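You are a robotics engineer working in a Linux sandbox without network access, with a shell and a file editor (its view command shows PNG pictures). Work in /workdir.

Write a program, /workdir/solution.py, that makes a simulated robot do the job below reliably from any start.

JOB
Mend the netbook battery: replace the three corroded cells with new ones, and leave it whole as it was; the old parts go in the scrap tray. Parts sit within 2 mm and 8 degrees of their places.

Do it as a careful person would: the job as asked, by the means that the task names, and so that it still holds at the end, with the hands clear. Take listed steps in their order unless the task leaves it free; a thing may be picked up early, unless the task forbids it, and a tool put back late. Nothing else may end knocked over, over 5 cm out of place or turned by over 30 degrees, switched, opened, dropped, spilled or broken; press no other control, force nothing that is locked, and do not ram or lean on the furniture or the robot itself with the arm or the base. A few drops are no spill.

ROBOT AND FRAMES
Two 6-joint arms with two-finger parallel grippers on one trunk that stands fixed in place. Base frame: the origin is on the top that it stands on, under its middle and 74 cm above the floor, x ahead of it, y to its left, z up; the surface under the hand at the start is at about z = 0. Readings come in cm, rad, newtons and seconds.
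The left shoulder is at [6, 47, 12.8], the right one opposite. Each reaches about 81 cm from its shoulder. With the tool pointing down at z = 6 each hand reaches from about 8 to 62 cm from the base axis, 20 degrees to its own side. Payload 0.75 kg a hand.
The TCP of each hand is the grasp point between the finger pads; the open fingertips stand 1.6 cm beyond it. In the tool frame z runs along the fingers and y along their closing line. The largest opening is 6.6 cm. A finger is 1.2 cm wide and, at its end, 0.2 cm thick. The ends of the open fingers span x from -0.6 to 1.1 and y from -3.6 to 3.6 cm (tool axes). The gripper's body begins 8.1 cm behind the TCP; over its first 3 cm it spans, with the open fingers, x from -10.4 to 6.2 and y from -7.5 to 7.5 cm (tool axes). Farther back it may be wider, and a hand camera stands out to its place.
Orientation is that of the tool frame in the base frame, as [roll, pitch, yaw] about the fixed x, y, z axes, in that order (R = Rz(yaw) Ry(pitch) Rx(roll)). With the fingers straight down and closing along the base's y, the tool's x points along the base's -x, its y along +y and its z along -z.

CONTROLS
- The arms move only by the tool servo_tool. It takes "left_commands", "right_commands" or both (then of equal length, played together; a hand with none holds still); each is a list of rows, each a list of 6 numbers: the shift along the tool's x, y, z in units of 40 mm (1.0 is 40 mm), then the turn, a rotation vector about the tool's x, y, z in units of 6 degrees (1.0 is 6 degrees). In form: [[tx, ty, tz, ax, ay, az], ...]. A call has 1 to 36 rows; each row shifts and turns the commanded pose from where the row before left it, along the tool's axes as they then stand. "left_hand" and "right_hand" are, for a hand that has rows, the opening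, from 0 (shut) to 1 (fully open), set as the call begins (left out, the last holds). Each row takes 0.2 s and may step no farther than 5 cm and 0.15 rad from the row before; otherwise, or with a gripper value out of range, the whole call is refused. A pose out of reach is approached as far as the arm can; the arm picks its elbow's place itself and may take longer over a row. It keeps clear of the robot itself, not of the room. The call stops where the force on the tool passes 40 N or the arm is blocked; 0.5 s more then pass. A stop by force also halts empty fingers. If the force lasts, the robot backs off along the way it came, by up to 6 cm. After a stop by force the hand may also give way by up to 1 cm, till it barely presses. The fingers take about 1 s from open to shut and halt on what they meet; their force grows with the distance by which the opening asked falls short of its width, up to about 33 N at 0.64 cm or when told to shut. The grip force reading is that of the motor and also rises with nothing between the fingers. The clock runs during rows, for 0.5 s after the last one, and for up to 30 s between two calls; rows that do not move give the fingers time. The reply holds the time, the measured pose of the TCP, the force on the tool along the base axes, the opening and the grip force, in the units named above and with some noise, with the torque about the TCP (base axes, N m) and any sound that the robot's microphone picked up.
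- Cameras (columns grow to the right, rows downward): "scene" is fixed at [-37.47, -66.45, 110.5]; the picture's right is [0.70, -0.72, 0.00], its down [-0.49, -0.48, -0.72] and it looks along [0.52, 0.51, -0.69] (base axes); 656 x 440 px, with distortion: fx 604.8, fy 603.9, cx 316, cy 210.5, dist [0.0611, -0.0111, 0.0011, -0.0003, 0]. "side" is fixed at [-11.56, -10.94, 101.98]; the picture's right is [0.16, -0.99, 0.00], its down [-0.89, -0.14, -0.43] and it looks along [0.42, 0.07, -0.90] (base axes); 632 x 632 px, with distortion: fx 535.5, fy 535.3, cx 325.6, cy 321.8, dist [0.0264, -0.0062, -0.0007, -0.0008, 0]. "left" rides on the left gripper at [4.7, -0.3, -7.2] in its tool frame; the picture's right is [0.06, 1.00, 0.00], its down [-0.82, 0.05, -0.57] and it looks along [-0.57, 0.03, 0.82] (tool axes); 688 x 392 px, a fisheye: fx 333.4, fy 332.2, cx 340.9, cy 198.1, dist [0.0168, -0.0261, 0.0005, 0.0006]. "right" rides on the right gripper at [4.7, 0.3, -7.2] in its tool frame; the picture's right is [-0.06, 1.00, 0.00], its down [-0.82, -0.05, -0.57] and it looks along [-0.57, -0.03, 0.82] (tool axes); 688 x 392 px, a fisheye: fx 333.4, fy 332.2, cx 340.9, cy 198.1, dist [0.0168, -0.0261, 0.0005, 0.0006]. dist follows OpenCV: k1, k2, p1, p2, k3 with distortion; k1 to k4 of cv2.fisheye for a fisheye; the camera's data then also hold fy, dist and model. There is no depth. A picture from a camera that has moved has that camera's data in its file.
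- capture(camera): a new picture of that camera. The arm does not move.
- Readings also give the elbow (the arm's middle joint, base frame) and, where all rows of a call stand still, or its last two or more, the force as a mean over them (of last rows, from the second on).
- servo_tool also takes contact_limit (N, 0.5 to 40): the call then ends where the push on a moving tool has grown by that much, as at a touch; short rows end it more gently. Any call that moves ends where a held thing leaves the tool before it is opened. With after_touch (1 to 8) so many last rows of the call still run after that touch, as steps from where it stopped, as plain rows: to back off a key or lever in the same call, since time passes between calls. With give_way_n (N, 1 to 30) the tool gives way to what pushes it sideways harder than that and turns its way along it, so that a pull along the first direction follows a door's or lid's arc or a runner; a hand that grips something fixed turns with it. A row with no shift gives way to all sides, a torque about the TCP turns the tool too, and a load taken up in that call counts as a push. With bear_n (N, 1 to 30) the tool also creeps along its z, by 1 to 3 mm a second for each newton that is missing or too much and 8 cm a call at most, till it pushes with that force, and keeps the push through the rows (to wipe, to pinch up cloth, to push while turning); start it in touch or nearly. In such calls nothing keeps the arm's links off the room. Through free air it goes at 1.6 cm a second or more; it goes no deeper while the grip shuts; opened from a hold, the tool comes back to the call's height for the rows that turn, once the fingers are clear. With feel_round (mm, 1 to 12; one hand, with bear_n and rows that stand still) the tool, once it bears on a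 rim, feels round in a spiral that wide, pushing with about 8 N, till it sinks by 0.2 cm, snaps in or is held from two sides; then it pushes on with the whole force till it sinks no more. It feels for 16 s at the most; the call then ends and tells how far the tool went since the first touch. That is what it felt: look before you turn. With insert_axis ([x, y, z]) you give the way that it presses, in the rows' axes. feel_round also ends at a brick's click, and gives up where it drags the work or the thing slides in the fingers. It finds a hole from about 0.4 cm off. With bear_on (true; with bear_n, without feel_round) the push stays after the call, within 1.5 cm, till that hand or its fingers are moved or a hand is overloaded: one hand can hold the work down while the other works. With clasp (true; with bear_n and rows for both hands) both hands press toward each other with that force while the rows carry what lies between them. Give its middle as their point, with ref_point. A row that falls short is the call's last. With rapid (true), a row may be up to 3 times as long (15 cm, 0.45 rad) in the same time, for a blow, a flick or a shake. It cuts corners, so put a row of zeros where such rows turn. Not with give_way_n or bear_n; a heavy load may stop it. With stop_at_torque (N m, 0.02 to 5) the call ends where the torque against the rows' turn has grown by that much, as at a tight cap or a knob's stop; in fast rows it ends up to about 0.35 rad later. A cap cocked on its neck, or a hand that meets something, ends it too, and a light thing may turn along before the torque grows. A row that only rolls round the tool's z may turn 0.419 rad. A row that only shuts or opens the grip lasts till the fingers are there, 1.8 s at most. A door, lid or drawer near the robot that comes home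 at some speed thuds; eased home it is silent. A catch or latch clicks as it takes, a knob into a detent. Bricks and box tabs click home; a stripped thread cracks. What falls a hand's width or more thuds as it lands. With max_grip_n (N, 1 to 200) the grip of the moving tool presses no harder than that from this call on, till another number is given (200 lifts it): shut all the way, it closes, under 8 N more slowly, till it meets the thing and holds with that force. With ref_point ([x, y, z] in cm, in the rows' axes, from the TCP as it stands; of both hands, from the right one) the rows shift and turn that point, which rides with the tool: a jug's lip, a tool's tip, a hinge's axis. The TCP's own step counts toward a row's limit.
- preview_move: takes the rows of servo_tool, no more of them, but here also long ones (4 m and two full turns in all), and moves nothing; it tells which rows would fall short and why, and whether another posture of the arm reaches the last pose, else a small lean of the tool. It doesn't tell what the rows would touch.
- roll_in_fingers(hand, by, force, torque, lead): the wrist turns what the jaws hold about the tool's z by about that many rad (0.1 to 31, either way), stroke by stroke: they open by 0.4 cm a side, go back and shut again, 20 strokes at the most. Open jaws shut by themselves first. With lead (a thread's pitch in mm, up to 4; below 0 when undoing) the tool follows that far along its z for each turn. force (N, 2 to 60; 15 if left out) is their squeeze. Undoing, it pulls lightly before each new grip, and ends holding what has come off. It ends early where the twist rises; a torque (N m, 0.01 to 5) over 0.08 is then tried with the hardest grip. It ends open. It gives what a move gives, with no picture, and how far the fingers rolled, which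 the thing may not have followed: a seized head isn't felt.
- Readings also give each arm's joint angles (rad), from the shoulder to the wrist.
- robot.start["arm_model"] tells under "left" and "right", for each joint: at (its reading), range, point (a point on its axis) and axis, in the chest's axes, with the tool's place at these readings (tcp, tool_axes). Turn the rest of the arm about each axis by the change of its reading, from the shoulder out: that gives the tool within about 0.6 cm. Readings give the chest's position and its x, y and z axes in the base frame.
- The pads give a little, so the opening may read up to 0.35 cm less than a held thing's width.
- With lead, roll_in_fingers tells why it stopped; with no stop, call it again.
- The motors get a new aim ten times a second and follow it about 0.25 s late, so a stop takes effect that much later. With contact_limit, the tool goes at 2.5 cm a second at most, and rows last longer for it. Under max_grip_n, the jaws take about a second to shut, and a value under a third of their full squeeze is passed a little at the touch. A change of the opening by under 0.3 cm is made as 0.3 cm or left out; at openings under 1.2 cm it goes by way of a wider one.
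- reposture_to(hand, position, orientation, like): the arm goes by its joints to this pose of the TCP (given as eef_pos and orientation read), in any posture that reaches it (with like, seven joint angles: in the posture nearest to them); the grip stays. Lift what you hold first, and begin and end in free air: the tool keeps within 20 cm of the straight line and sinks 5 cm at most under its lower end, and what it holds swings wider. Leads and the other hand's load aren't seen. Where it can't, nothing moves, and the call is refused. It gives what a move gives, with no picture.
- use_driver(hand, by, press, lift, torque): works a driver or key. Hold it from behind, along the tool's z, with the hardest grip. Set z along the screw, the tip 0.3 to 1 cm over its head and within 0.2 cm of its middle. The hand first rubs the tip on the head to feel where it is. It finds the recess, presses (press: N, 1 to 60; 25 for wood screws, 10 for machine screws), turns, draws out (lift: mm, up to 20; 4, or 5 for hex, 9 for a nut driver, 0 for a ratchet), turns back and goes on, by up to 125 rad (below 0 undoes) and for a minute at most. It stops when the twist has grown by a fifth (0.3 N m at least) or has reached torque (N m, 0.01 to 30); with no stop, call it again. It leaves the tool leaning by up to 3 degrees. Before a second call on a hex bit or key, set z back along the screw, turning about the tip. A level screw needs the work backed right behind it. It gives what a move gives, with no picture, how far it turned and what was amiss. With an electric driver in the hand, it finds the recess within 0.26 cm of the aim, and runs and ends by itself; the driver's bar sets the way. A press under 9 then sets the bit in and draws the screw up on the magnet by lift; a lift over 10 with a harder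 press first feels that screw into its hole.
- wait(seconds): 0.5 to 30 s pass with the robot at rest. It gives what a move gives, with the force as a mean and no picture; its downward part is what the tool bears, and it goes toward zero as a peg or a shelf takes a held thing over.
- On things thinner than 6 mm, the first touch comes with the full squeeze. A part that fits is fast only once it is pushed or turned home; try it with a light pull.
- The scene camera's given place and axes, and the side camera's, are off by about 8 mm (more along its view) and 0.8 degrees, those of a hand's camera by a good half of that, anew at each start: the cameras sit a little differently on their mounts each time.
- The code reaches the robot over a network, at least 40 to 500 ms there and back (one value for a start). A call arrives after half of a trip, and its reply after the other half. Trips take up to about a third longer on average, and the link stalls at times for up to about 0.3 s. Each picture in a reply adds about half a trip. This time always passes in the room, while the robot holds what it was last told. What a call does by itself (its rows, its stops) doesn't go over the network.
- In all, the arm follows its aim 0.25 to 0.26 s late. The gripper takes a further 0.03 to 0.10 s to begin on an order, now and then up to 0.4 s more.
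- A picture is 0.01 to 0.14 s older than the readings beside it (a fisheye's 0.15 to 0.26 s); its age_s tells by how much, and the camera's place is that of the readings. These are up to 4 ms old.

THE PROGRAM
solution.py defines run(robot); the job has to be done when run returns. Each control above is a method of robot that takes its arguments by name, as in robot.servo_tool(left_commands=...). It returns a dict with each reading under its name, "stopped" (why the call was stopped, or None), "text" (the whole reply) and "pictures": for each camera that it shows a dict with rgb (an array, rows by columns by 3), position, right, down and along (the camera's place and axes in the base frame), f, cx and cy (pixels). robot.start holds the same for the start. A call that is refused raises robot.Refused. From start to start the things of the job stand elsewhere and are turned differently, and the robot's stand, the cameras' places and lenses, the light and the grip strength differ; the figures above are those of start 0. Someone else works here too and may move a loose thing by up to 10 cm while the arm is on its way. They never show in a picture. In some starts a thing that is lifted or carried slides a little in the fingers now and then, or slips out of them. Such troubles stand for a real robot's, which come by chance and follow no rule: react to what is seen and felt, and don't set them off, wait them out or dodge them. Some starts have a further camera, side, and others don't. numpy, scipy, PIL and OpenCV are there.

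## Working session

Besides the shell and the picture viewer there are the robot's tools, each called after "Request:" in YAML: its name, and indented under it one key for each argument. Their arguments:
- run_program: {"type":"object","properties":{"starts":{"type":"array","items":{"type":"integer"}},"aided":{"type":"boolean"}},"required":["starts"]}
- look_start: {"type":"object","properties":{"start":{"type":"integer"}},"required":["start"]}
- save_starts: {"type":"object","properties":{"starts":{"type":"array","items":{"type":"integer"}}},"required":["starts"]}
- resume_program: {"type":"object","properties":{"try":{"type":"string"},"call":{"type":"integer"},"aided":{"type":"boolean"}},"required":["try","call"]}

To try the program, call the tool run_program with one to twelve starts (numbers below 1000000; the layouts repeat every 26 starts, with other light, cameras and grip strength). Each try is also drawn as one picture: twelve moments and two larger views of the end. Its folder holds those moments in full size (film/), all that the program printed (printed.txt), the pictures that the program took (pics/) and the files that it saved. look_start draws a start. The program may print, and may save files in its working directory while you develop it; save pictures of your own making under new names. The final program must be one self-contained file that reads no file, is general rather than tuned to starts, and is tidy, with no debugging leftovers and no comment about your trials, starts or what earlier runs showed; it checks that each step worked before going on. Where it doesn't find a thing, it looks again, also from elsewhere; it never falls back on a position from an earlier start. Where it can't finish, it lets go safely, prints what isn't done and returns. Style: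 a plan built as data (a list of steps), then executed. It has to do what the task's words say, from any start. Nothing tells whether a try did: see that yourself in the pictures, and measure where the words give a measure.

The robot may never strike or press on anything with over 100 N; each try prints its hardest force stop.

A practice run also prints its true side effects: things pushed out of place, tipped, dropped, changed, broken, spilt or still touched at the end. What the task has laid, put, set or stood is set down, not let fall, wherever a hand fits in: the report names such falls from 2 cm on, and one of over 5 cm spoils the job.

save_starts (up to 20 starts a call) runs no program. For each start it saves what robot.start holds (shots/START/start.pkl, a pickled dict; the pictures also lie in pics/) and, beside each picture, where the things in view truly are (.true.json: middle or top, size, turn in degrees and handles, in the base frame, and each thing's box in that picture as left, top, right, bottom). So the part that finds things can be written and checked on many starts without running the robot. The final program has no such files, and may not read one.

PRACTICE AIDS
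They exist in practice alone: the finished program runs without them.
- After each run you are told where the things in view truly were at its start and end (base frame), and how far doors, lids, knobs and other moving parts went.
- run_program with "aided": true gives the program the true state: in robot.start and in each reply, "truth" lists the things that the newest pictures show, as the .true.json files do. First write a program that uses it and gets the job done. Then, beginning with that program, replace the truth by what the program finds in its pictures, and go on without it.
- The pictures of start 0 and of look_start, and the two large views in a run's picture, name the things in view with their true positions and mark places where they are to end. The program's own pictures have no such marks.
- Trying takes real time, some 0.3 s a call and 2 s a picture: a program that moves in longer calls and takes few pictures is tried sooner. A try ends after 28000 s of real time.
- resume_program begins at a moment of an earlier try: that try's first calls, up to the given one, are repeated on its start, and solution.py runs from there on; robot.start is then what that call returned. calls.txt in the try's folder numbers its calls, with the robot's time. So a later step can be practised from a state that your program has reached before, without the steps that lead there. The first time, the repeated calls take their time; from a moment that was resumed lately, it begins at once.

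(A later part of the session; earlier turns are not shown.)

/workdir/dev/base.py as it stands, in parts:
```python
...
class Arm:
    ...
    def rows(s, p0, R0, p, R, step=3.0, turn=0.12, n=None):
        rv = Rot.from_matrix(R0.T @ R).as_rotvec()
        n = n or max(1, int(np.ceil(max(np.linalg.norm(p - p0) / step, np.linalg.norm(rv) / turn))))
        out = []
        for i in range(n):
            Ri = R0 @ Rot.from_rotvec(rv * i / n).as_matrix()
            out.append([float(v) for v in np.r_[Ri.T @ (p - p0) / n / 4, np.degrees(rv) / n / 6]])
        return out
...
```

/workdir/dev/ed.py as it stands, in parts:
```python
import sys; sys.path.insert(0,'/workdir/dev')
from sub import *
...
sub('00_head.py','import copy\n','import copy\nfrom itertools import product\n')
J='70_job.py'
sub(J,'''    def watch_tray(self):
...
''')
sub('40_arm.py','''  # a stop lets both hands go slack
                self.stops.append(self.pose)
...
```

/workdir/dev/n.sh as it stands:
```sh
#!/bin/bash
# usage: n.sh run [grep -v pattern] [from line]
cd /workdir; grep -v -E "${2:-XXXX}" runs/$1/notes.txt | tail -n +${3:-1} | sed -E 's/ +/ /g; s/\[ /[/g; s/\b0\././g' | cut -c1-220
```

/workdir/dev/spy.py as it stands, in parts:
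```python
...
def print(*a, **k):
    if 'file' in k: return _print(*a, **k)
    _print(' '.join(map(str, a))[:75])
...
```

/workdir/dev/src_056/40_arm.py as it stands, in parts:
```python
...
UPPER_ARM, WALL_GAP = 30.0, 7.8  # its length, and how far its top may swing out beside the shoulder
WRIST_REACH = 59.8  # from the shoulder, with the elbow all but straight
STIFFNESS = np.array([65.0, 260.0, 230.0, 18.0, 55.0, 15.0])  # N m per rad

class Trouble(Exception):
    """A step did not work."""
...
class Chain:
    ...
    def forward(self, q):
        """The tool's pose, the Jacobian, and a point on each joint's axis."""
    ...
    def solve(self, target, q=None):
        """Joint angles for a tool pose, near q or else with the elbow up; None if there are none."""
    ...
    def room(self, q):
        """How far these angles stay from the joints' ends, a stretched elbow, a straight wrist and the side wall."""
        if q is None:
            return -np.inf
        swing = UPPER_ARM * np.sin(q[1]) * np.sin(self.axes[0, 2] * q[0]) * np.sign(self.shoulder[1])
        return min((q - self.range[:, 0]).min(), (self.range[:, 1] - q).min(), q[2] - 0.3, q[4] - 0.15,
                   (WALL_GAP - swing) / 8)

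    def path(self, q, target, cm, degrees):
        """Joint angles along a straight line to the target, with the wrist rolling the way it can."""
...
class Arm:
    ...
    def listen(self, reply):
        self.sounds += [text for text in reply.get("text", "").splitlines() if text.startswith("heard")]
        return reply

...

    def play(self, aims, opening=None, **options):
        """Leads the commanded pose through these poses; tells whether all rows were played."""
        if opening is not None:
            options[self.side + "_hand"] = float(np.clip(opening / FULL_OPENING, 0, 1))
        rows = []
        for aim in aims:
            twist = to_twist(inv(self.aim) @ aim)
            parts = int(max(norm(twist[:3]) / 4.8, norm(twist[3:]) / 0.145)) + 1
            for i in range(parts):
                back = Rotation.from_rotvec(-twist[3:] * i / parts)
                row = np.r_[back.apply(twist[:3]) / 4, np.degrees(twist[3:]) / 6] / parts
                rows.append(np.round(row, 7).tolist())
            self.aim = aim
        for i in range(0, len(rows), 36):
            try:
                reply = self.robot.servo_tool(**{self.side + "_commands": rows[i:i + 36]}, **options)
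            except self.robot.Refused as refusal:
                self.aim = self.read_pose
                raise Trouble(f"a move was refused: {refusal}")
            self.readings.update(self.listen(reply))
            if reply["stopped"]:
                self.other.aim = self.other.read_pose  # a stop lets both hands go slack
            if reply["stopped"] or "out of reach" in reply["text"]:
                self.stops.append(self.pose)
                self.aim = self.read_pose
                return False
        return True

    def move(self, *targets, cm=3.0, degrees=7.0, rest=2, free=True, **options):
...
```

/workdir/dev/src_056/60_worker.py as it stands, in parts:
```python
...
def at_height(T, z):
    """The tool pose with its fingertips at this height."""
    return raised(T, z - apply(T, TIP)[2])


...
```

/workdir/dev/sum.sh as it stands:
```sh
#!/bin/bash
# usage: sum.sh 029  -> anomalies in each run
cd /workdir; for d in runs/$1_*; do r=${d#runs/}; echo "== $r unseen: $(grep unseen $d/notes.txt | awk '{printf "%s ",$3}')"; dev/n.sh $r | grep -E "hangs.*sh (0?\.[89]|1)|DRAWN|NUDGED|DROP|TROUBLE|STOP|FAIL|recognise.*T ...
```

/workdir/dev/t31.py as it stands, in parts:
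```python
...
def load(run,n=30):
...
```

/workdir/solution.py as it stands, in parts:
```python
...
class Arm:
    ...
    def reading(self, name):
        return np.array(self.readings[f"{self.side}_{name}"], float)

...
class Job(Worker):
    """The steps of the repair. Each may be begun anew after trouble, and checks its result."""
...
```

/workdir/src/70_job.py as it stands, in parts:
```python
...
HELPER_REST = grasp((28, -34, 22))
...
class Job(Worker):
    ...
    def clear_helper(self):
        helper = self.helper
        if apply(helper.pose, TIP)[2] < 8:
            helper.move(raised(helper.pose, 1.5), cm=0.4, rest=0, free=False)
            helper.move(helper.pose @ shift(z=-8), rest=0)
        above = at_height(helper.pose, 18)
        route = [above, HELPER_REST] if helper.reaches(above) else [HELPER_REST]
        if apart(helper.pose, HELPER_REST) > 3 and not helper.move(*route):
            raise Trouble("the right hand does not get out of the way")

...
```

Request:
run_program:
  starts: [249,613,253,254,255,256,257,258,259,260,261,262]

```text
start 249: the program ran to its end; ended at 18 s after 12 calls; force stops 0; side effects: none; picture: runs/060_start249/film.png
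truly, at the start (base frame, cm): green cell middle [18.5, 8.5, 0.9], turned -12.0 degrees; green cell middle [26.7, 33.0, 0.9], turned -10.0 degrees; green cell middle [18.5, 32.3, 0.9], turned -161.0 degrees; battery lid middle [30.6, 18.0, 2.2], turned -90.0 degrees; scrap tray top [19.2, -1.9, 0.4], turned -84.0 degrees; scrap tray middle [19.2, -1.9, 1.2], turned -84.0 degrees; cell rest middle [31.6, 41.3, 0.7], turned -112.0 degrees; battery case middle [30.6, 18.0, 1.4], turned -90.0 degrees; battery leaflet middle [56.2, 27.8, 13.3], turned -95.0 degrees
truly, at the end (base frame, cm): green cell middle [18.5, 8.5, 0.9], turned -12.0 degrees; green cell middle [26.7, 33.0, 0.9], turned -10.0 degrees; green cell middle [18.5, 32.3, 0.9], turned -161.0 degrees; battery lid middle [30.6, 18.0, 2.2], turned -90.0 degrees; scrap tray top [19.2, -1.9, 0.4], turned -84.0 degrees; cell rest middle [31.6, 41.3, 0.7], turned -112.0 degrees; battery leaflet middle [56.2, 27.8, 13.3], turned -95.0 degrees; battery case middle [30.6, 18.0, 1.4], turned -90.0 degrees; scrap tray middle [19.2, -1.9, 1.2], turned -84.0 degrees
look over the table: the right hand does not get out of the way
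look over the table: the right hand does not get out of the way
look over the table: the right hand does not get out of the way
look over the table: the right hand does not get out of the way
look over the table: the right hand does not get out of the way
look over the table: the right hand does not get out of the way
let go: the right hand does not get out of the way
let go: the right hand does not get out of the way
let go: the right hand does not get out of the way
let go: the right hand does not get out of the way
let go: the right hand does not get out of the way
let go: the right hand does not get out of the way
Not done: look over the table; take the lid off; lift the board out; put co

start 613: the program ran to its end; ended at 538 s after 354 calls; force stops 0; side effects: none; picture: runs/060_start613/film.png
truly, at the start (base frame, cm): green cell middle [18.5, 8.5, 0.9], turned -12.0 degrees; green cell middle [26.7, 33.0, 0.9], turned -10.0 degrees; green cell middle [18.5, 32.3, 0.9], turned -161.0 degrees; battery lid middle [30.6, 18.0, 2.2], turned -90.0 degrees; scrap tray top [19.2, -1.9, 0.4], turned -84.0 degrees; scrap tray middle [19.2, -1.9, 1.2], turned -84.0 degrees; cell rest middle [31.6, 41.3, 0.7], turned -112.0 degrees; battery case middle [30.6, 18.0, 1.4], turned -90.0 degrees; battery leaflet middle [56.2, 27.8, 13.3], turned -95.0 degrees
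truly, at the end (base frame, cm): green cell middle [30.5, 11.1, 1.2], turned -90.0 degrees; green cell middle [30.5, 18.0, 1.2], turned -90.0 degrees; green cell middle [30.6, 24.9, 1.2], turned -90.0 degrees; battery lid middle [30.5, 18.0, 2.2], turned -90.0 degrees; corroded cell middle [18.9, -2.1, 1.3], turned -84.0 degrees; corroded cell middle [22.0, -1.3, 1.3], turned 95.0 degrees; corroded cell middle [15.7, -2.0, 1.3], turned 95.0 degrees; scrap tray top [19.3, -1.9, 0.4], turned -84.0 degrees; cell rest middle [31.6, 41.3, 0.7], turned -112.0 degrees; battery case middle [30.5, 18.0, 1.4], turned -90.0 degrees; battery leaflet middle [56.2, 27.8, 13.3], turned -95.0 degrees; scrap tray middle [19.3, -1.9, 1.2], turned -84.0 degrees
The battery is mended.

start 253: the program ran to its end; ended at 496 s after 325 calls; force stops 0; side effects: none; picture: runs/060_start253/film.png
truly, at the start (base frame, cm): green cell middle [37.3, 42.1, 0.9], turned -106.0 degrees; green cell middle [11.5, 34.3, 0.9], turned -135.0 degrees; green cell middle [34.9, 22.1, 0.9], turned 14.0 degrees; battery lid middle [25.6, 28.0, 2.2], turned -90.0 degrees; scrap tray top [21.4, 2.7, 0.4], turned -59.0 degrees; scrap tray middle [21.4, 2.7, 1.2], turned -59.0 degrees; battery case middle [25.6, 28.0, 1.4], turned -90.0 degrees; battery leaflet middle [52.9, 38.2, 13.3], turned -94.0 degrees; cell rest middle [27.6, 51.5, 0.7], turned -90.0 degrees
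truly, at the end (base frame, cm): green cell middle [25.2, 34.6, 1.1], turned -89.0 degrees; green cell middle [25.3, 27.8, 1.2], turned -89.0 degrees; green cell middle [25.5, 20.8, 1.2], turned -89.0 degrees; battery lid middle [25.4, 27.7, 2.2], turned -89.0 degrees; corroded cell middle [21.3, 2.7, 1.3], turned 122.0 degrees; corroded cell middle [24.2, 4.4, 1.3], turned 122.0 degrees; corroded cell middle [18.6, 1.0, 1.3], turned 121.0 degrees; scrap tray top [21.6, 2.9, 0.4], turned -58.0 degrees; battery case middle [25.4, 27.7, 1.4], turned -89.0 degrees; battery leaflet middle [52.9, 38.2, 13.3], turned -94.0 degrees; cell rest middle [27.6, 51.5, 0.7], turned -90.0 degrees; scrap tray middle [21.6, 2.9, 1.2], turned -58.0 degrees
The battery is mended.

start 254: the program ran to its end; ended at 535 s after 344 calls; force stops 0; side effects: none; picture: runs/060_start254/film.png
truly, at the start (base frame, cm): green cell middle [43.4, 28.4, 0.9], turned 112.0 degrees; green cell middle [23.8, 32.4, 0.9], turned 176.0 degrees; green cell middle [22.6, 17.0, 0.9], turned 109.0 degrees; battery lid middle [35.6, 18.0, 2.2], turned -90.0 degrees; scrap tray top [40.3, -10.3, 0.4], turned -129.0 degrees; cell rest middle [37.6, 41.5, 0.7], turned -90.0 degrees; scrap tray middle [40.3, -10.3, 1.2], turned -129.0 degrees; battery case middle [35.6, 18.0, 1.4], turned -90.0 degrees
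truly, at the end (base frame, cm): green cell middle [35.5, 17.8, 1.2], turned -89.0 degrees; green cell middle [35.4, 24.6, 1.2], turned -89.0 degrees; green cell middle [35.6, 10.9, 1.2], turned -89.0 degrees; battery lid middle [35.5, 17.7, 2.2], turned -89.0 degrees; corroded cell middle [41.3, -11.4, 1.3], turned -138.0 degrees; corroded cell middle [43.6, -12.9, 1.3], turned -128.0 degrees; corroded cell middle [38.1, -8.6, 1.3], turned -129.0 degrees; scrap tray top [40.3, -10.2, 0.4], turned -129.0 degrees; battery case middle [35.5, 17.7, 1.4], turned -89.0 degrees; cell rest middle [37.6, 41.5, 0.7], turned -90.0 degrees; scrap tray middle [40.3, -10.2, 1.2], turned -129.0 degrees; battery leaflet middle [65.7, 20.6, 13.3], turned -90.0 degrees
The battery is mended.

start 255: the program ran to its end; ended at 491 s after 345 calls; force stops 0; side effects: none; picture: runs/060_start255/film.png
truly, at the start (base frame, cm): green cell middle [10.7, 31.2, 0.9], turned 0.0 degrees; green cell middle [12.9, 20.6, 0.9], turned -161.0 degrees; green cell middle [37.7, 26.2, 0.9], turned 78.0 degrees; battery lid middle [30.6, 18.0, 2.2], turned -90.0 degrees; scrap tray top [33.9, -11.3, 0.4], turned -96.0 degrees; cell rest middle [32.6, 41.5, 0.7], turned -90.0 degrees; battery case middle [30.6, 18.0, 1.4], turned -90.0 degrees; battery leaflet middle [57.0, 14.4, 13.3], turned -92.0 degrees; scrap tray middle [33.9, -11.3, 1.2], turned -96.0 degrees
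truly, at the end (base frame, cm): green cell middle [30.5, 25.0, 1.2], turned -89.0 degrees; green cell middle [30.5, 18.0, 1.2], turned -89.0 degrees; green cell middle [30.6, 11.1, 1.2], turned -89.0 degrees; battery lid middle [30.5, 18.1, 2.2], turned -89.0 degrees; corroded cell middle [34.2, -12.1, 1.3], turned -96.0 degrees; corroded cell middle [38.0, -12.2, 1.3], turned -95.0 degrees; corroded cell middle [31.2, -11.3, 1.3], turned -95.0 degrees; scrap tray top [34.2, -11.7, 0.4], turned -96.0 degrees; battery case middle [30.5, 18.1, 1.4], turned -89.0 degrees; cell rest middle [32.6, 41.5, 0.7], turned -90.0 degrees; scrap tray middle [34.2, -11.7, 1.2], turned -96.0 degrees; battery leaflet middle [57.0, 14.4, 13.3], turned -92.0 degrees
The battery is mended.

start 256: the program ran to its end; ended at 520 s after 365 calls; force stops 0; side effects: none; picture: runs/060_start256/film.png
truly, at the start (base frame, cm): green cell middle [45.6, 36.5, 0.9], turned -81.0 degrees; green cell middle [20.6, 41.4, 0.9], turned -119.0 degrees; green cell middle [39.6, 12.2, 0.9], turned -90.0 degrees; battery lid middle [30.6, 18.0, 2.2], turned -90.0 degrees; scrap tray top [24.6, -7.5, 0.4], turned -114.0 degrees; scrap tray middle [24.6, -7.5, 1.2], turned -114.0 degrees; battery case middle [30.6, 18.0, 1.4], turned -90.0 degrees; cell rest middle [32.6, 41.5, 0.7], turned -90.0 degrees; battery leaflet middle [58.0, 9.4, 13.3], turned -81.0 degrees
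truly, at the end (base frame, cm): green cell middle [31.2, 16.6, 1.2], turned -89.0 degrees; green cell middle [31.0, 23.5, 1.2], turned -89.0 degrees; green cell middle [31.3, 9.7, 1.2], turned -89.0 degrees; battery lid middle [31.2, 16.6, 2.2], turned -89.0 degrees; corroded cell middle [25.1, -8.0, 1.3], turned -113.0 degrees; corroded cell middle [28.4, -9.4, 1.3], turned -113.0 degrees; corroded cell middle [21.7, -6.5, 1.3], turned -113.0 degrees; scrap tray top [24.7, -7.7, 0.4], turned -113.0 degrees; cell rest middle [32.6, 41.5, 0.7], turned -90.0 degrees; battery case middle [31.2, 16.6, 1.4], turned -89.0 degrees; scrap tray middle [24.7, -7.7, 1.2], turned -113.0 degrees; battery leaflet middle [58.0, 9.4, 13.3], turned -81.0 degrees
put the lid on: the lid slipped out of the fingers
The battery is mended.

start 257: the program ran to its end; ended at 510 s after 360 calls; force stops 0; side effects: none; picture: runs/060_start257/film.png
truly, at the start (base frame, cm): green cell middle [48.9, 52.4, 0.9], turned -119.0 degrees; green cell middle [43.7, 19.2, 0.9], turned 159.0 degrees; green cell middle [27.6, 11.2, 0.9], turned 9.0 degrees; battery lid middle [35.6, 18.0, 2.2], turned -90.0 degrees; scrap tray top [39.2, -8.7, 0.4], turned -129.0 degrees; scrap tray middle [39.2, -8.7, 1.2], turned -129.0 degrees; battery case middle [35.6, 18.0, 1.4], turned -90.0 degrees; cell rest middle [37.6, 41.5, 0.7], turned -90.0 degrees; battery leaflet middle [61.8, 23.7, 13.3], turned -83.0 degrees
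truly, at the end (base frame, cm): green cell middle [36.3, 24.5, 1.2], turned -91.0 degrees; green cell middle [36.2, 17.6, 1.2], turned -91.0 degrees; green cell middle [36.2, 10.7, 1.2], turned -91.0 degrees; battery lid middle [36.2, 17.5, 2.2], turned -91.0 degrees; corroded cell middle [43.3, -12.0, 1.3], turned -129.0 degrees; corroded cell middle [42.1, -9.8, 1.3], turned -128.0 degrees; corroded cell middle [37.2, -7.1, 1.3], turned -128.0 degrees; scrap tray top [39.2, -8.7, 0.4], turned -129.0 degrees; battery case middle [36.2, 17.5, 1.4], turned -91.0 degrees; cell rest middle [37.6, 41.5, 0.7], turned -90.0 degrees; scrap tray middle [39.2, -8.7, 1.2], turned -129.0 degrees; battery leaflet middle [61.8, 23.7, 13.3], turned -83.0 degrees
The battery is mended.

start 258: the program ran to its end; ended at 663 s after 369 calls; force stops 0; side effects: none; picture: runs/060_start258/film.png
truly, at the start (base frame, cm): green cell middle [38.3, 26.4, 0.9], turned -163.0 degrees; green cell middle [15.1, 23.7, 0.9], turned -20.0 degrees; green cell middle [39.9, 15.3, 0.9], turned 143.0 degrees; battery lid middle [30.6, 18.0, 2.2], turned -90.0 degrees; scrap tray top [34.4, -10.7, 0.4], turned -67.0 degrees; cell rest middle [32.6, 41.5, 0.7], turned -90.0 degrees; battery leaflet middle [58.1, 30.8, 13.3], turned -81.0 degrees; scrap tray middle [34.4, -10.7, 1.2], turned -67.0 degrees; battery case middle [30.6, 18.0, 1.4], turned -90.0 degrees
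truly, at the end (base frame, cm): green cell middle [30.5, 17.9, 1.2], turned -90.0 degrees; green cell middle [30.6, 24.8, 1.2], turned -90.0 degrees; green cell middle [30.5, 11.0, 1.2], turned -90.0 degrees; battery lid middle [30.5, 17.9, 2.2], turned -90.0 degrees; corroded cell middle [34.6, -10.8, 1.3], turned -77.0 degrees; corroded cell middle [30.3, -12.5, 1.3], turned -68.0 degrees; corroded cell middle [37.2, -9.8, 1.3], turned -67.0 degrees; scrap tray top [34.4, -10.7, 0.4], turned -67.0 degrees; battery case middle [30.5, 17.9, 1.4], turned -90.0 degrees; cell rest middle [32.6, 41.5, 0.7], turned -90.0 degrees; scrap tray middle [34.4, -10.7, 1.2], turned -67.0 degrees; battery leaflet middle [58.1, 30.8, 13.3], turned -81.0 degrees
lay new cell 3 in, red end to plus: the new cell is not where it was
The battery is mended.

start 259: the program ran to its end; ended at 631 s after 405 calls; force stops 0; side effects: none; picture: runs/060_start259/film.png
truly, at the start (base frame, cm): green cell middle [14.2, 33.2, 0.9], turned 59.0 degrees; green cell middle [39.2, 19.0, 0.9], turned -114.0 degrees; green cell middle [39.4, 31.7, 0.9], turned 1.0 degrees; battery lid middle [30.6, 18.0, 2.2], turned -90.0 degrees; scrap tray top [35.4, -11.0, 0.4], turned -130.0 degrees; cell rest middle [32.6, 41.5, 0.7], turned -90.0 degrees; scrap tray middle [35.4, -11.0, 1.2], turned -130.0 degrees; battery leaflet middle [56.4, 21.1, 13.3], turned -87.0 degrees; battery case middle [30.6, 18.0, 1.4], turned -90.0 degrees
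truly, at the end (base frame, cm): green cell middle [31.1, 24.9, 1.2], turned -89.0 degrees; green cell middle [31.4, 11.0, 1.2], turned -89.0 degrees; green cell middle [31.2, 17.9, 1.2], turned -89.0 degrees; battery lid middle [31.3, 17.9, 2.2], turned -89.0 degrees; corroded cell middle [39.1, -13.3, 1.3], turned -119.0 degrees; corroded cell middle [36.1, -11.1, 1.3], turned -128.0 degrees; corroded cell middle [32.1, -8.9, 1.3], turned -121.0 degrees; scrap tray top [35.3, -10.9, 0.4], turned -129.0 degrees; cell rest middle [32.6, 41.5, 0.7], turned -90.0 degrees; battery case middle [31.3, 17.9, 1.4], turned -89.0 degrees; scrap tray middle [35.3, -10.9, 1.2], turned -129.0 degrees; battery leaflet middle [56.4, 21.1, 13.3], turned -87.0 degrees
The battery is mended.

start 260: the program ran to its end; ended at 542 s after 343 calls; force stops 0; side effects: none; picture: runs/060_start260/film.png
truly, at the start (base frame, cm): green cell middle [36.2, 26.8, 0.9], turned 53.0 degrees; green cell middle [17.1, 20.0, 0.9], turned -59.0 degrees; green cell middle [17.7, 31.1, 0.9], turned -153.0 degrees; battery lid middle [25.6, 18.0, 2.2], turned -90.0 degrees; scrap tray top [25.5, -5.8, 0.4], turned -118.0 degrees; cell rest middle [27.6, 41.5, 0.7], turned -90.0 degrees; battery case middle [25.6, 18.0, 1.4], turned -90.0 degrees
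truly, at the end (base frame, cm): green cell middle [25.8, 17.8, 1.2], turned -90.0 degrees; green cell middle [25.8, 10.9, 1.2], turned -90.0 degrees; green cell middle [25.7, 24.7, 1.1], turned -90.0 degrees; battery lid middle [25.7, 17.8, 2.2], turned -90.0 degrees; corroded cell middle [25.1, -5.8, 1.3], turned -117.0 degrees; corroded cell middle [28.4, -7.6, 1.3], turned -118.0 degrees; corroded cell middle [21.9, -3.8, 1.3], turned 61.0 degrees; scrap tray top [25.6, -5.8, 0.4], turned -118.0 degrees; battery case middle [25.7, 17.8, 1.4], turned -90.0 degrees; cell rest middle [27.6, 41.5, 0.7], turned -90.0 degrees; scrap tray middle [25.6, -5.8, 1.2], turned -118.0 degrees; battery leaflet middle [56.0, 8.8, 13.3], turned -94.0 degrees
The battery is mended.

start 261: the program ran to its end; ended at 585 s after 363 calls; force stops 0; side effects: none; picture: runs/060_start261/film.png
truly, at the start (base frame, cm): green cell middle [25.7, 35.4, 0.9], turned -139.0 degrees; green cell middle [27.4, 20.0, 0.9], turned 59.0 degrees; green cell middle [11.5, 28.5, 0.9], turned 61.0 degrees; battery lid middle [20.6, 18.0, 2.2], turned -90.0 degrees; scrap tray top [23.5, -10.0, 0.4], turned -59.0 degrees; cell rest middle [25.4, 43.0, 0.7], turned -82.0 degrees; battery case middle [20.6, 18.0, 1.4], turned -90.0 degrees; battery leaflet middle [49.1, 15.0, 13.3], turned -95.0 degrees; scrap tray middle [23.5, -10.0, 1.2], turned -59.0 degrees
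truly, at the end (base frame, cm): green cell middle [20.4, 24.6, 1.2], turned -90.0 degrees; green cell middle [20.6, 10.8, 1.2], turned -89.0 degrees; green cell middle [20.5, 17.7, 1.2], turned -89.0 degrees; battery lid middle [20.5, 17.7, 2.2], turned -89.0 degrees; corroded cell middle [23.5, -9.4, 1.3], turned 121.0 degrees; corroded cell middle [26.8, -8.2, 1.3], turned -59.0 degrees; corroded cell middle [21.4, -11.6, 1.3], turned -59.0 degrees; scrap tray top [23.5, -10.0, 0.4], turned -59.0 degrees; cell rest middle [25.4, 43.0, 0.7], turned -82.0 degrees; battery case middle [20.5, 17.7, 1.4], turned -89.0 degrees; battery leaflet middle [49.1, 15.0, 13.3], turned -95.0 degrees; scrap tray middle [23.5, -10.0, 1.2], turned -59.0 degrees
The battery is mended.

start 262: the program ran to its end; ended at 643 s after 386 calls; force stops 0; side effects: none; picture: runs/060_start262/film.png
truly, at the start (base frame, cm): green cell middle [37.5, 20.9, 0.9], turned -126.0 degrees; green cell middle [18.3, 18.5, 0.9], turned -30.0 degrees; green cell middle [22.1, 26.7, 0.9], turned 52.0 degrees; battery lid middle [30.6, 18.0, 2.2], turned -90.0 degrees; scrap tray top [21.7, -6.1, 0.4], turned -67.0 degrees; scrap tray middle [21.7, -6.1, 1.2], turned -67.0 degrees; cell rest middle [32.6, 41.5, 0.7], turned -90.0 degrees; battery case middle [30.6, 18.0, 1.4], turned -90.0 degrees; battery leaflet middle [53.7, 9.4, 13.3], turned -95.0 degrees
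truly, at the end (base frame, cm): green cell middle [30.8, 11.2, 1.2], turned -88.0 degrees; green cell middle [30.3, 24.9, 1.2], turned -88.0 degrees; green cell middle [30.5, 18.1, 1.2], turned -89.0 degrees; battery lid middle [30.6, 18.1, 2.2], turned -88.0 degrees; corroded cell middle [21.8, -6.4, 1.3], turned -66.0 degrees; corroded cell middle [24.3, -5.3, 1.3], turned -67.0 degrees; corroded cell middle [18.6, -7.8, 1.3], turned -67.0 degrees; scrap tray top [21.8, -6.2, 0.4], turned -67.0 degrees; cell rest middle [32.6, 41.5, 0.7], turned -90.0 degrees; battery case middle [30.6, 18.1, 1.4], turned -88.0 degrees; scrap tray middle [21.8, -6.2, 1.2], turned -67.0 degrees; battery leaflet middle [53.7, 9.4, 13.3], turned -95.0 degrees
The battery is mended.
```

```bash
cd /workdir; head -30 runs/060_start249/notes.txt | cut -c1-420; cat runs/060_start249/calls.txt | cut -c1-200 | head -5; cat dev/logger.py | head -60; dev/sum.sh 060 | grep -v -A0 "^\[[0-9]*\] \(TROUBLE the right\|STOP right\)" | cut -c1-140
```

```text
[0] STEP look over the table t 0
[1]    STOP right stopped in row 14 (right hand): the arm was blocked; the commanded pose is now the measured one []
[1] TROUBLE the right hand does not get out of the way ['survey:1503', 'clear_helper:1486']
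[1] RECOVER
[2]    STOP right None ['right hand out of reach, approached as far as the arm can: row 1 (row 1: joint 3, 5 at its end (1 is at the shoulder); short by 2.9 cm and 0.0 rad)']
[2] TROUBLE the right hand does not get out of the way ['recover:1794', 'free_hands:1788', 'clear_helper:1486']
[2] RECOVER
[3]    STOP right None ['right hand out of reach, approached as far as the arm can: row 1 (row 1: joint 3, 5 at its end (1 is at the shoulder); short by 2.8 cm and 0.0 rad)']
[3] TROUBLE the right hand does not get out of the way ['recover:1794', 'free_hands:1788', 'clear_helper:1486']
[3] RECOVER
[4]    STOP right None ['right hand out of reach, approached as far as the arm can: row 1 (row 1: joint 3, 5 at its end (1 is at the shoulder); short by 2.9 cm and 0.0 rad)']
[4] TROUBLE the right hand does not get out of the way ['recover:1794', 'free_hands:1788', 'clear_helper:1486']
[4] RECOVER
[5]    STOP right None ['right hand out of reach, approached as far as the arm can: row 1 (row 1: joint 3, 5 at its end (1 is at the shoulder); short by 2.9 cm and 0.0 rad)']
[5] TROUBLE the right hand does not get out of the way ['recover:1794', 'free_hands:1788', 'clear_helper:1486']
[5] RECOVER
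[6]    STOP right None ['right hand out of reach, approached as far as the arm can: row 1 (row 1: joint 3, 5 at its end (1 is at the shoulder); short by 2.8 cm and 0.0 rad)']
[6] TROUBLE the right hand does not get out of the way ['recover:1794', 'free_hands:1788', 'clear_helper:1486']
[6] STEP let go t 11
[7]    STOP right None ['right hand out of reach, approached as far as the arm can: row 1 (row 1: joint 3, 5 at its end (1 is at the shoulder); short by 2.9 cm and 0.0 rad)']
[7] TROUBLE the right hand does not get out of the way ['give_up:1803', 'free_hands:1788', 'clear_helper:1486']
[7] RECOVER
[8]    STOP right None ['right hand out of reach, approached as far as the arm can: row 1 (row 1: joint 3, 5 at its end (1 is at the shoulder); short by 2.9 cm and 0.0 rad)']
[8] TROUBLE the right hand does not get out of the way ['recover:1794', 'free_hands:1788', 'clear_helper:1486']
[8] RECOVER
[9]    STOP right None ['right hand out of reach, approached as far as the arm can: row 1 (row 1: joint 3, 5 at its end (1 is at the shoulder); short by 2.9 cm and 0.0 rad)']
[9] TROUBLE the right hand does not get out of the way ['recover:1794', 'free_hands:1788', 'clear_helper:1486']
[9] RECOVER
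[10]    STOP right None ['right hand out of reach, approached as far as the arm can: row 1 (row 1: joint 3, 5 at its end (1 is at the shoulder); short by 2.8 cm and 0.0 rad)']
[10] TROUBLE the right hand does not get out of the way ['recover:1794', 'free_hands:1788', 'clear_helper:1486']
1 4.5 s servo_tool
2 5.7 s servo_tool
3 7.0 s servo_tool
4 8.3 s servo_tool
5 9.5 s servo_tool
class Logged:
    def __init__(s, robot):
        s._r = robot; s.start = robot.start; s.Refused = robot.Refused; s.n = 0
        s._f = open('log.pkl', 'wb'); s._put('start', {}, robot.start)
    def _put(s, name, kw, r):
        r = dict(r)
        if 'pictures' in r:
            r['pictures'] = {c: {**p, 'rgb': cv2.imencode('.png', np.ascontiguousarray(p['rgb']))[1]} for c, p in r['pictures'].items()}
        pickle.dump((name, kw, r), s._f); s._f.flush()
    def __getattr__(s, name):
        def f(**kw):
            r = getattr(s._r, name)(**kw); s.n += 1; s._put(name, kw, r); return r
        return f
== 060_start249 unseen: 
--
== 060_start253 unseen: -0.11 -0.18 -0.33 -0.32 
== 060_start254 unseen: 0.06 0.03 -0.02 -0.05 
[25] recognise new cell True (43.39 29.08 .88 y112.0)
== 060_start255 unseen: -0.03 -0.08 -0.13 -0.10 
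== 060_start256 unseen: -0.08 -0.01 -0.12 -0.08 
[313] STOP left stopped in row 8 (left hand): the held thing left the tool; the commanded pose is now the measured one []
[313] TROUBLE the lid slipped out of the fingers ['put_lid_on:1749', 'take:1370', '_spy_lift:1936', 'lift:1349', 'rise:1165', 'go:1117', 'ch
[317] recognise lid True (23.10 16.75 -.00 y-89.9)
== 060_start257 unseen: -0.07 -0.11 -0.15 -0.15 
[293] lower False (36.25 18.44 2.12 y-89.7) [.18 .26 .31 1.13]
== 060_start258 unseen: -0.07 -0.15 -0.16 -0.19 
[244] refit new cell FAIL (14.51 23.91 .87 y-19.0) sh .00 iv 1.00 n 2
[244] TROUBLE the new cell is not where it was ['fit_cell:1720', 'take:1368', 'close_on:1314']
[250] refit new cell FAIL (14.51 23.91 .87 y-19.0) sh .00 iv 1.00 n 4
[253] recognise new cell True (8.50 22.92 .87 y6.0)
== 060_start259 unseen: 0.07 -0.06 -0.11 -0.09 
[146] lower False (35.40 -11.27 1.35 y-128.9) [.06 1.09 1.52 .16]
[153] lower False (35.38 -11.23 1.28 y-128.9) [.12 1.08 1.62 1.97]
[338] lower False (30.74 18.02 2.16 y-89.0) [.16 .4 .65 .58]
== 060_start260 unseen: -0.06 -0.13 -0.14 -0.11 
[301] refit lid FAIL (37.92 13.88 -.02 y-108.4) sh .17 iv .84 n 143
[303] recognise lid True (37.75 10.11 -.10 y-109.2)
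== 060_start261 unseen: -0.02 -0.07 -0.18 -0.17 
== 060_start262 unseen: -0.06 -0.11 -0.21 -0.17 
== 060_start613 unseen: -0.09 0.04 -0.09 -0.02 
[179] refit new cell FAIL (18.07 7.92 .88 y-13.0) sh .00 iv 1.00 n 0
[182] recognise new cell True (12.09 15.98 .88 y-78.1)
```

```bash
cd /workdir; cat > dev/t51.py <<'E'
import sys, pickle, glob
import numpy as np
np.set_printoptions(precision=3,suppress=True,linewidth=170)
f=open(f'/workdir/runs/{sys.argv[1]}/log.pkl','rb')
for i in range(int(sys.argv[2])):
    n,kw,r=pickle.load(f)
    print(i,n,np.array(r.get('right_eef_pos',0)),np.array(r.get('right_orientation',0)),np.array(r.get('right_joint angles',0)), r.get('right_contact_force'))
    if 'right_commands' in kw: print(np.array(kw['right_commands'])[:5], len(kw['right_commands']))
    if i: print(r['text'][:600])
E
python3 dev/t51.py 060_start249 3; python3 dev/t51.py 060_start613 2
```

```text
0 start [28.93  1.56 19.13] [-3.103 -0.019 -3.14 ] [1.129 0.939 0.    0.171 0.002 2.075 1.126] [-1.2, -2.0, -2.5]
1 servo_tool [ 43.67 -13.1   26.84] [3.108 0.026 3.135] [0.73  0.864 0.    0.021 0.009 2.217 0.742] [-6.5, -6.3, -6.9]
[[-0.005 -0.75   0.044  0.013  0.039 -0.021]
 [ 0.019 -0.748 -0.061 -0.035 -0.007 -0.003]
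 [ 0.018 -0.747 -0.064 -0.034 -0.01  -0.001]
 [ 0.017 -0.746 -0.067 -0.033 -0.012  0.001]
 [ 0.016 -0.745 -0.07  -0.032 -0.014  0.005]] 14
clock: 4.5
left_eef_pos: [35.05, 45.99, 25.16]
left_orientation: [3.142, -0.012, -3.141]
left_contact_force: [-0.3, -0.4, 0.0]
left_mean force: [-1.34, 0.85, -1.22]
left_wrist_torque: [-0.11, -0.14, 0.0]
left_opening: 6.6
left_grip_force: 0.0
left_joint angles: [0.035, -0.216, 0.0, 1.73, 0.0, 1.641, 0.035]
left_elbow: [5.39, 47.0, 43.39]
right_eef_pos: [43.67, -13.1, 26.84]
right_orientation: [3.108, 0.026, 3.135]
right_contact_force: [-6.5, -6.3, -6.9]
right_mean force: [-10.3, -9.84, -15.85]
right_wrist_torque: [-0.12, 0.34, 0.08]
right_opening: 6.6
right_grip_force: 0.0
right_joint angles: 
2 servo_tool [ 43.67 -13.1   26.83] [3.11  0.026 3.135] [0.73  0.864 0.    0.021 0.009 2.217 0.742] [-5.9, -6.3, -6.3]
[[ 0.015 -0.012  0.719  0.028  0.063  0.011]
 [ 0.02  -0.024  0.616 -0.002  0.002 -0.001]
 [ 0.018 -0.025  0.615  0.    -0.    -0.   ]
 [ 0.404 -0.599 -0.139  0.035  0.024 -0.049]
 [ 0.422 -0.58  -0.136  0.039  0.024 -0.008]] 14
clock: 5.7
left_eef_pos: [35.05, 45.99, 25.17]
left_orientation: [3.142, -0.012, -3.141]
left_contact_force: [-0.8, 0.2, -0.7]
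left_wrist_torque: [-0.1, -0.1, -0.01]
left_opening: 6.6
left_grip_force: 0.0
left_joint angles: [0.035, -0.216, 0.0, 1.73, 0.0, 1.641, 0.035]
left_elbow: [5.39, 47.0, 43.39]
right_eef_pos: [43.67, -13.1, 26.83]
right_orientation: [3.11, 0.026, 3.135]
right_contact_force: [-5.9, -6.3, -6.3]
right_wrist_torque: [-0.11, 0.25, 0.06]
right_opening: 6.6
right_grip_force: 0.0
right_joint angles: [0.73, 0.864, 0.0, 0.021, 0.009, 2.217, 0.742]
right_elbow: [25.91, -29.2, 27.79
0 start [28.83  1.33 20.63] [-3.13  -0.007 -3.14 ] [1.129 0.855 0.    0.279 0.002 2.021 1.126] [-0.7, -0.6, -0.3]
1 servo_tool [ 28.19 -34.32  23.36] [ 3.133 -0.003 -3.14 ] [ 0.513 -0.342  0.     1.904  0.009  1.58   0.51 ] [6.9, 4.7, 1.9]
[[ 0.01  -0.019  0.2   -0.071 -0.016 -0.005]
 [-0.001 -0.753 -0.07  -0.019  0.005 -0.007]
 [ 0.014 -0.742 -0.073 -0.007 -0.009  0.003]
 [ 0.013 -0.74  -0.074 -0.007 -0.01   0.002]
 [ 0.013 -0.739 -0.075 -0.006 -0.011  0.002]] 15
clock: 3.7
left_eef_pos: [31.68, 48.28, 24.98]
left_orientation: [-3.142, -0.011, 3.14]
left_contact_force: [-3.4, -0.6, -1.4]
left_mean force: [-3.02, -0.52, -2.34]
left_wrist_torque: [0.02, -0.12, 0.0]
left_opening: 6.6
left_grip_force: 0.0
left_joint angles: [-0.049, -0.328, 0.0, 1.838, 0.0, 1.644, -0.051]
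left_elbow: [1.99, 46.81, 43.1]
right_eef_pos: [28.19, -34.32, 23.36]
right_orientation: [3.133, -0.003, -3.14]
right_contact_force: [6.9, 4.7, 1.9]
right_mean force: [7.19, 4.04, 2.3]
right_wrist_torque: [0.05, -0.29, -0.03]
right_opening: 6.6
right_grip_force: 0.0
right_joint angles: [0
```

View /workdir/shots/249/pics/000_scene.png

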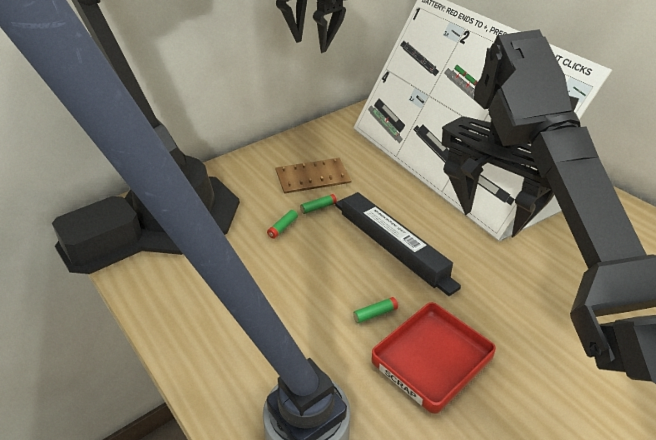

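```bash
cd /workdir; python3 - <<'E'
import sys
sys.path.insert(0,'/workdir/dev'); from sub import *
sub('40_arm.py','''        for i in range(0, len(rows), 36):
            try:
                reply = self.robot.servo_tool(**{self.side + "_commands": rows[i:i + 36]}, **options)
            except self.robot.Refused as refusal:
                self.aim = self.read_pose
                raise Trouble(f"a move was refused: {refusal}")
            self.readings.update(self.listen(reply))
            if reply["stopped"]:
                self.other.aim = self.other.read_pose  # a stop lets both hands go slack
            if reply["stopped"] or "out of reach" in reply["text"]:
                self.stops.append(self.pose)
                self.aim = self.read_pose
                return False
        return True
''','''        return all(self.order(self.robot.servo_tool, **{self.side + "_commands": rows[i:i + 36]}, **options)
                   for i in range(0, len(rows), 36))

    def reposture(self, target):
        """Goes to a pose by the joints, which also bends a stretched elbow the right way."""
        q = self.body.solve(target)
        self.aim = self.motors.forward(q)[0]
        return self.order(self.robot.reposture_to, hand=self.side, position=self.aim[:3, 3].tolist(),
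                          orientation=Rotation.from_matrix(self.aim[:3, :3]).as_euler("xyz").tolist(),
                          like=np.insert(q, 2, 0.0).tolist())
''')
sub('40_arm.py','''    def play(self, aims''','''    def order(self, control, **arguments):
        """Calls a control that moves the arm; tells whether the move was made in full."""
        try:
            reply = control(**arguments)
        except self.robot.Refused as refusal:
            self.aim = self.read_pose
            raise Trouble(f"a move was refused: {refusal}")
        self.readings.update(self.listen(reply))
        if reply["stopped"]:
            self.other.aim = self.other.read_pose  # a stop lets both hands go slack
        if reply["stopped"] or "out of reach" in reply["text"]:
            self.stops.append(self.pose)
            self.aim = self.read_pose
            return False
        return True

    def play(self, aims''')
sub('40_arm.py','''q[2] - 0.3, q[4] - 0.15,
                   (WALL_GAP - swing) / 8)''','''q[2] - STRETCHED,
                   q[4] - 0.15, (WALL_GAP - swing) / 8)''')
sub('40_arm.py','''WRIST_REACH = 59.8  # from the shoulder, with the elbow all but straight
''','''STRETCHED, WRIST_REACH = 0.3, 59.8  # the elbow's angle when all but straight, and the wrist's distance then
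''')
sub('70_job.py','''        above = at_height(helper.pose, 18)
''','''        elif helper.q[2] < STRETCHED:
            helper.reposture(HELPER_REST)
        above = at_height(helper.pose, 18)
''')
E
awk 'length>120' src/*.py; dev/mk.sh; grep -n "def clear_helper" -A12 src/70_job.py; grep -n "play" dev/spy.py
```

```text
31:    def clear_helper(self):
32-        helper = self.helper
33-        if apply(helper.pose, TIP)[2] < 8:
34-            helper.move(raised(helper.pose, 1.5), cm=0.4, rest=0, free=False)
35-            helper.move(helper.pose @ shift(z=-8), rest=0)
36-        elif helper.q[2] < STRETCHED:
37-            helper.reposture(HELPER_REST)
38-        above = at_height(helper.pose, 18)
39-        route = [above, HELPER_REST] if helper.reaches(above) else [HELPER_REST]
40-        if apart(helper.pose, HELPER_REST) > 3 and not helper.move(*route):
41-            raise Trouble("the right hand does not get out of the way")
42-
43-    def calibrate(self, arm, views, place, known):
35:_wrap(Arm, 'play', lambda s, r, *a, **k: r or note('   STOP', s.side, s.readings['stopped'], [l for l in s.readings['text'].splitlines() if 'reach' in l]))
```

Request:
run_program:
  starts: [249,613]

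```text
start 249: the program ran to its end; ended at 662 s after 339 calls; force stops 0; side effects: none; picture: runs/061_start249/film.png
truly, at the start (base frame, cm): green cell middle [18.5, 8.5, 0.9], turned -12.0 degrees; green cell middle [26.7, 33.0, 0.9], turned -10.0 degrees; green cell middle [18.5, 32.3, 0.9], turned -161.0 degrees; battery lid middle [30.6, 18.0, 2.2], turned -90.0 degrees; scrap tray top [19.2, -1.9, 0.4], turned -84.0 degrees; scrap tray middle [19.2, -1.9, 1.2], turned -84.0 degrees; cell rest middle [31.6, 41.3, 0.7], turned -112.0 degrees; battery case middle [30.6, 18.0, 1.4], turned -90.0 degrees; battery leaflet middle [56.2, 27.8, 13.3], turned -95.0 degrees
truly, at the end (base frame, cm): green cell middle [30.7, 11.1, 1.2], turned -90.0 degrees; green cell middle [30.7, 17.9, 1.1], turned -90.0 degrees; green cell middle [30.7, 24.9, 1.2], turned -89.0 degrees; battery lid middle [30.7, 18.0, 2.2], turned -90.0 degrees; corroded cell middle [20.0, -1.7, 1.3], turned 96.0 degrees; corroded cell middle [22.7, -1.7, 1.3], turned -83.0 degrees; corroded cell middle [16.4, -1.9, 1.3], turned 95.0 degrees; scrap tray top [19.2, -1.9, 0.4], turned -84.0 degrees; cell rest middle [31.6, 41.3, 0.7], turned -112.0 degrees; battery case middle [30.7, 18.0, 1.4], turned -90.0 degrees; battery leaflet middle [56.2, 27.8, 13.3], turned -95.0 degrees; scrap tray middle [19.2, -1.9, 1.2], turned -84.0 degrees
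look over the table: the right hand does not get out of the way
The battery is mended.

start 613: the program ran to its end; ended at 546 s after 365 calls; force stops 0; side effects: none; picture: runs/061_start613/film.png
truly, at the start (base frame, cm): green cell middle [18.5, 8.5, 0.9], turned -12.0 degrees; green cell middle [26.7, 33.0, 0.9], turned -10.0 degrees; green cell middle [18.5, 32.3, 0.9], turned -161.0 degrees; battery lid middle [30.6, 18.0, 2.2], turned -90.0 degrees; scrap tray top [19.2, -1.9, 0.4], turned -84.0 degrees; scrap tray middle [19.2, -1.9, 1.2], turned -84.0 degrees; cell rest middle [31.6, 41.3, 0.7], turned -112.0 degrees; battery case middle [30.6, 18.0, 1.4], turned -90.0 degrees; battery leaflet middle [56.2, 27.8, 13.3], turned -95.0 degrees
truly, at the end (base frame, cm): green cell middle [30.8, 11.1, 1.1], turned -89.0 degrees; green cell middle [30.6, 18.1, 1.2], turned -89.0 degrees; green cell middle [30.5, 25.0, 1.2], turned -89.0 degrees; battery lid middle [30.6, 18.0, 2.2], turned -89.0 degrees; corroded cell middle [19.5, -1.6, 1.3], turned 95.0 degrees; corroded cell middle [22.6, -1.6, 1.3], turned -84.0 degrees; corroded cell middle [15.9, -1.9, 1.3], turned 95.0 degrees; scrap tray top [19.2, -1.9, 0.4], turned -84.0 degrees; cell rest middle [31.6, 41.3, 0.7], turned -112.0 degrees; battery case middle [30.6, 18.0, 1.4], turned -89.0 degrees; battery leaflet middle [56.2, 27.8, 13.3], turned -95.0 degrees; scrap tray middle [19.2, -1.9, 1.2], turned -84.0 degrees
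The battery is mended.
```

```bash
cd /workdir; head -8 runs/061_start249/notes.txt | cut -c1-330; python3 dev/t51.py 061_start249 5 | grep -v "^left_\|^right_\|^clock\|^ \[" | cut -c1-220;  python3 dev/t51.py 061_start613 3 | grep -v "^left_\|^right_\|^clock\|^ \["| cut -c1-220
```

```text
[0] STEP look over the table t 0
[2]    STOP right stopped in row 19 (right hand): the arm was blocked; the commanded pose is now the measured one []
[2] TROUBLE the right hand does not get out of the way ['survey:1517', 'clear_helper:1500']
[2] RECOVER
[3] STEP look over the table t 12
[17]   camera left [0.55 0.6  0.8  0.92 0.98 0.98 0.86] [-0.01  0.14  0.02 -0.26 -0.08 -0.07]
[25]   calibrate left 9 (30.60 17.34 0.00 y-91.0 p0.0) chi 0.49
[25] STEP take the lid off t 55
0 start [28.93  1.56 19.13] [-3.103 -0.019 -3.14 ] [1.129 0.939 0.    0.171 0.002 2.075 1.126] [-1.2, -2.0, -2.5]
1 reposture_to [38.47 -7.57 25.36] [3.131 0.007 3.138] [0.881 0.892 0.    0.021 0.002 2.217 0.885] [-8.8, -12.2, -15.7]
2 servo_tool [ 46.47 -15.93  25.6 ] [3.129 0.011 3.14 ] [0.653 0.887 0.    0.021 0.005 2.217 0.658] [-5.9, -4.9, -5.8]
[[-0.418  1.102  0.061 -0.01  -0.002  0.006]
3 reposture_to [ 28.22 -34.01  22.49] [-3.124 -0.029  3.14 ] [ 0.529 -0.312  0.     1.908  0.     1.581  0.529] [1.7, 1.7, -3.1]
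4 servo_tool [ 28.31 -33.98  22.67] [-3.128 -0.025  3.14 ] [ 0.529 -0.314  0.     1.904  0.     1.581  0.529] [1.0, 1.4, -2.4]
0 start [28.83  1.33 20.63] [-3.13  -0.007 -3.14 ] [1.129 0.855 0.    0.279 0.002 2.021 1.126] [-0.7, -0.6, -0.3]
1 servo_tool [ 28.19 -34.32  23.36] [ 3.133 -0.003 -3.14 ] [ 0.513 -0.342  0.     1.904  0.009  1.58   0.51 ] [6.9, 4.7, 1.9]
[[ 0.01  -0.019  0.2   -0.071 -0.016 -0.005]
2 servo_tool [ 28.14 -34.35  23.34] [ 3.133 -0.003 -3.14 ] [ 0.513 -0.344  0.     1.906  0.01   1.58   0.51 ] [3.3, 2.7, 0.4]
```

```bash
cd /workdir; python3 - <<'E'
import pickle
f=open('/workdir/runs/061_start249/log.pkl','rb')
for i in range(4):
    n,kw,r=pickle.load(f)
    if n=='reposture_to':
        print(kw); print(r['stopped']); print([l for l in r['text'].splitlines() if not l.startswith(('left_','right_'))])
E
```

```text
{'hand': 'right', 'position': [28.43999954954599, -34.000000260706166, 23.449999993406127], 'orientation': [-3.141592653584156, 3.2587266218797595e-12, -3.141592653588364], 'like': [0.524270153347673, -0.32911846438709924, 0.0, 1.8899712894234477, 0.00044226182696521213, 1.5815460157432313, 0.52349135689719]}
None
['clock: 3.0', 'chest position: [0.0, 0.02, 12.8]', 'chest axes: [[1.0, 0.0, 0.0], [0.0, 1.0, 0.0], [0.0, 0.0, 1.0]]']
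{'hand': 'right', 'position': [28.43999954954599, -34.000000260706166, 23.449999993406127], 'orientation': [-3.141592653584156, 3.2587266218797595e-12, -3.141592653588364], 'like': [0.524270153347673, -0.32911846438709924, 0.0, 1.8899712894234477, 0.00044226182696521213, 1.5815460157432313, 0.52349135689719]}
None
['clock: 11.6', 'chest position: [0.0, 0.02, 12.8]', 'chest axes: [[1.0, 0.0, 0.0], [0.0, 1.0, 0.0], [0.0, 0.0, 1.0]]', 'stops so far: 1']
```

```bash
cd /workdir; cat src/*.py > solution.py; cat >> solution.py <<'E'


def run(robot):
    job = Job(robot)
    h = job.helper
    np.set_printoptions(precision=3, suppress=True)
    print(h.q, h.reading("joint angles"))
    for i in range(3):
        ok = h.reposture(HELPER_REST)
        print(ok, h.readings["clock"], h.reading("eef_pos"), h.reading("joint angles"))
E
```

```text
(no output)
```

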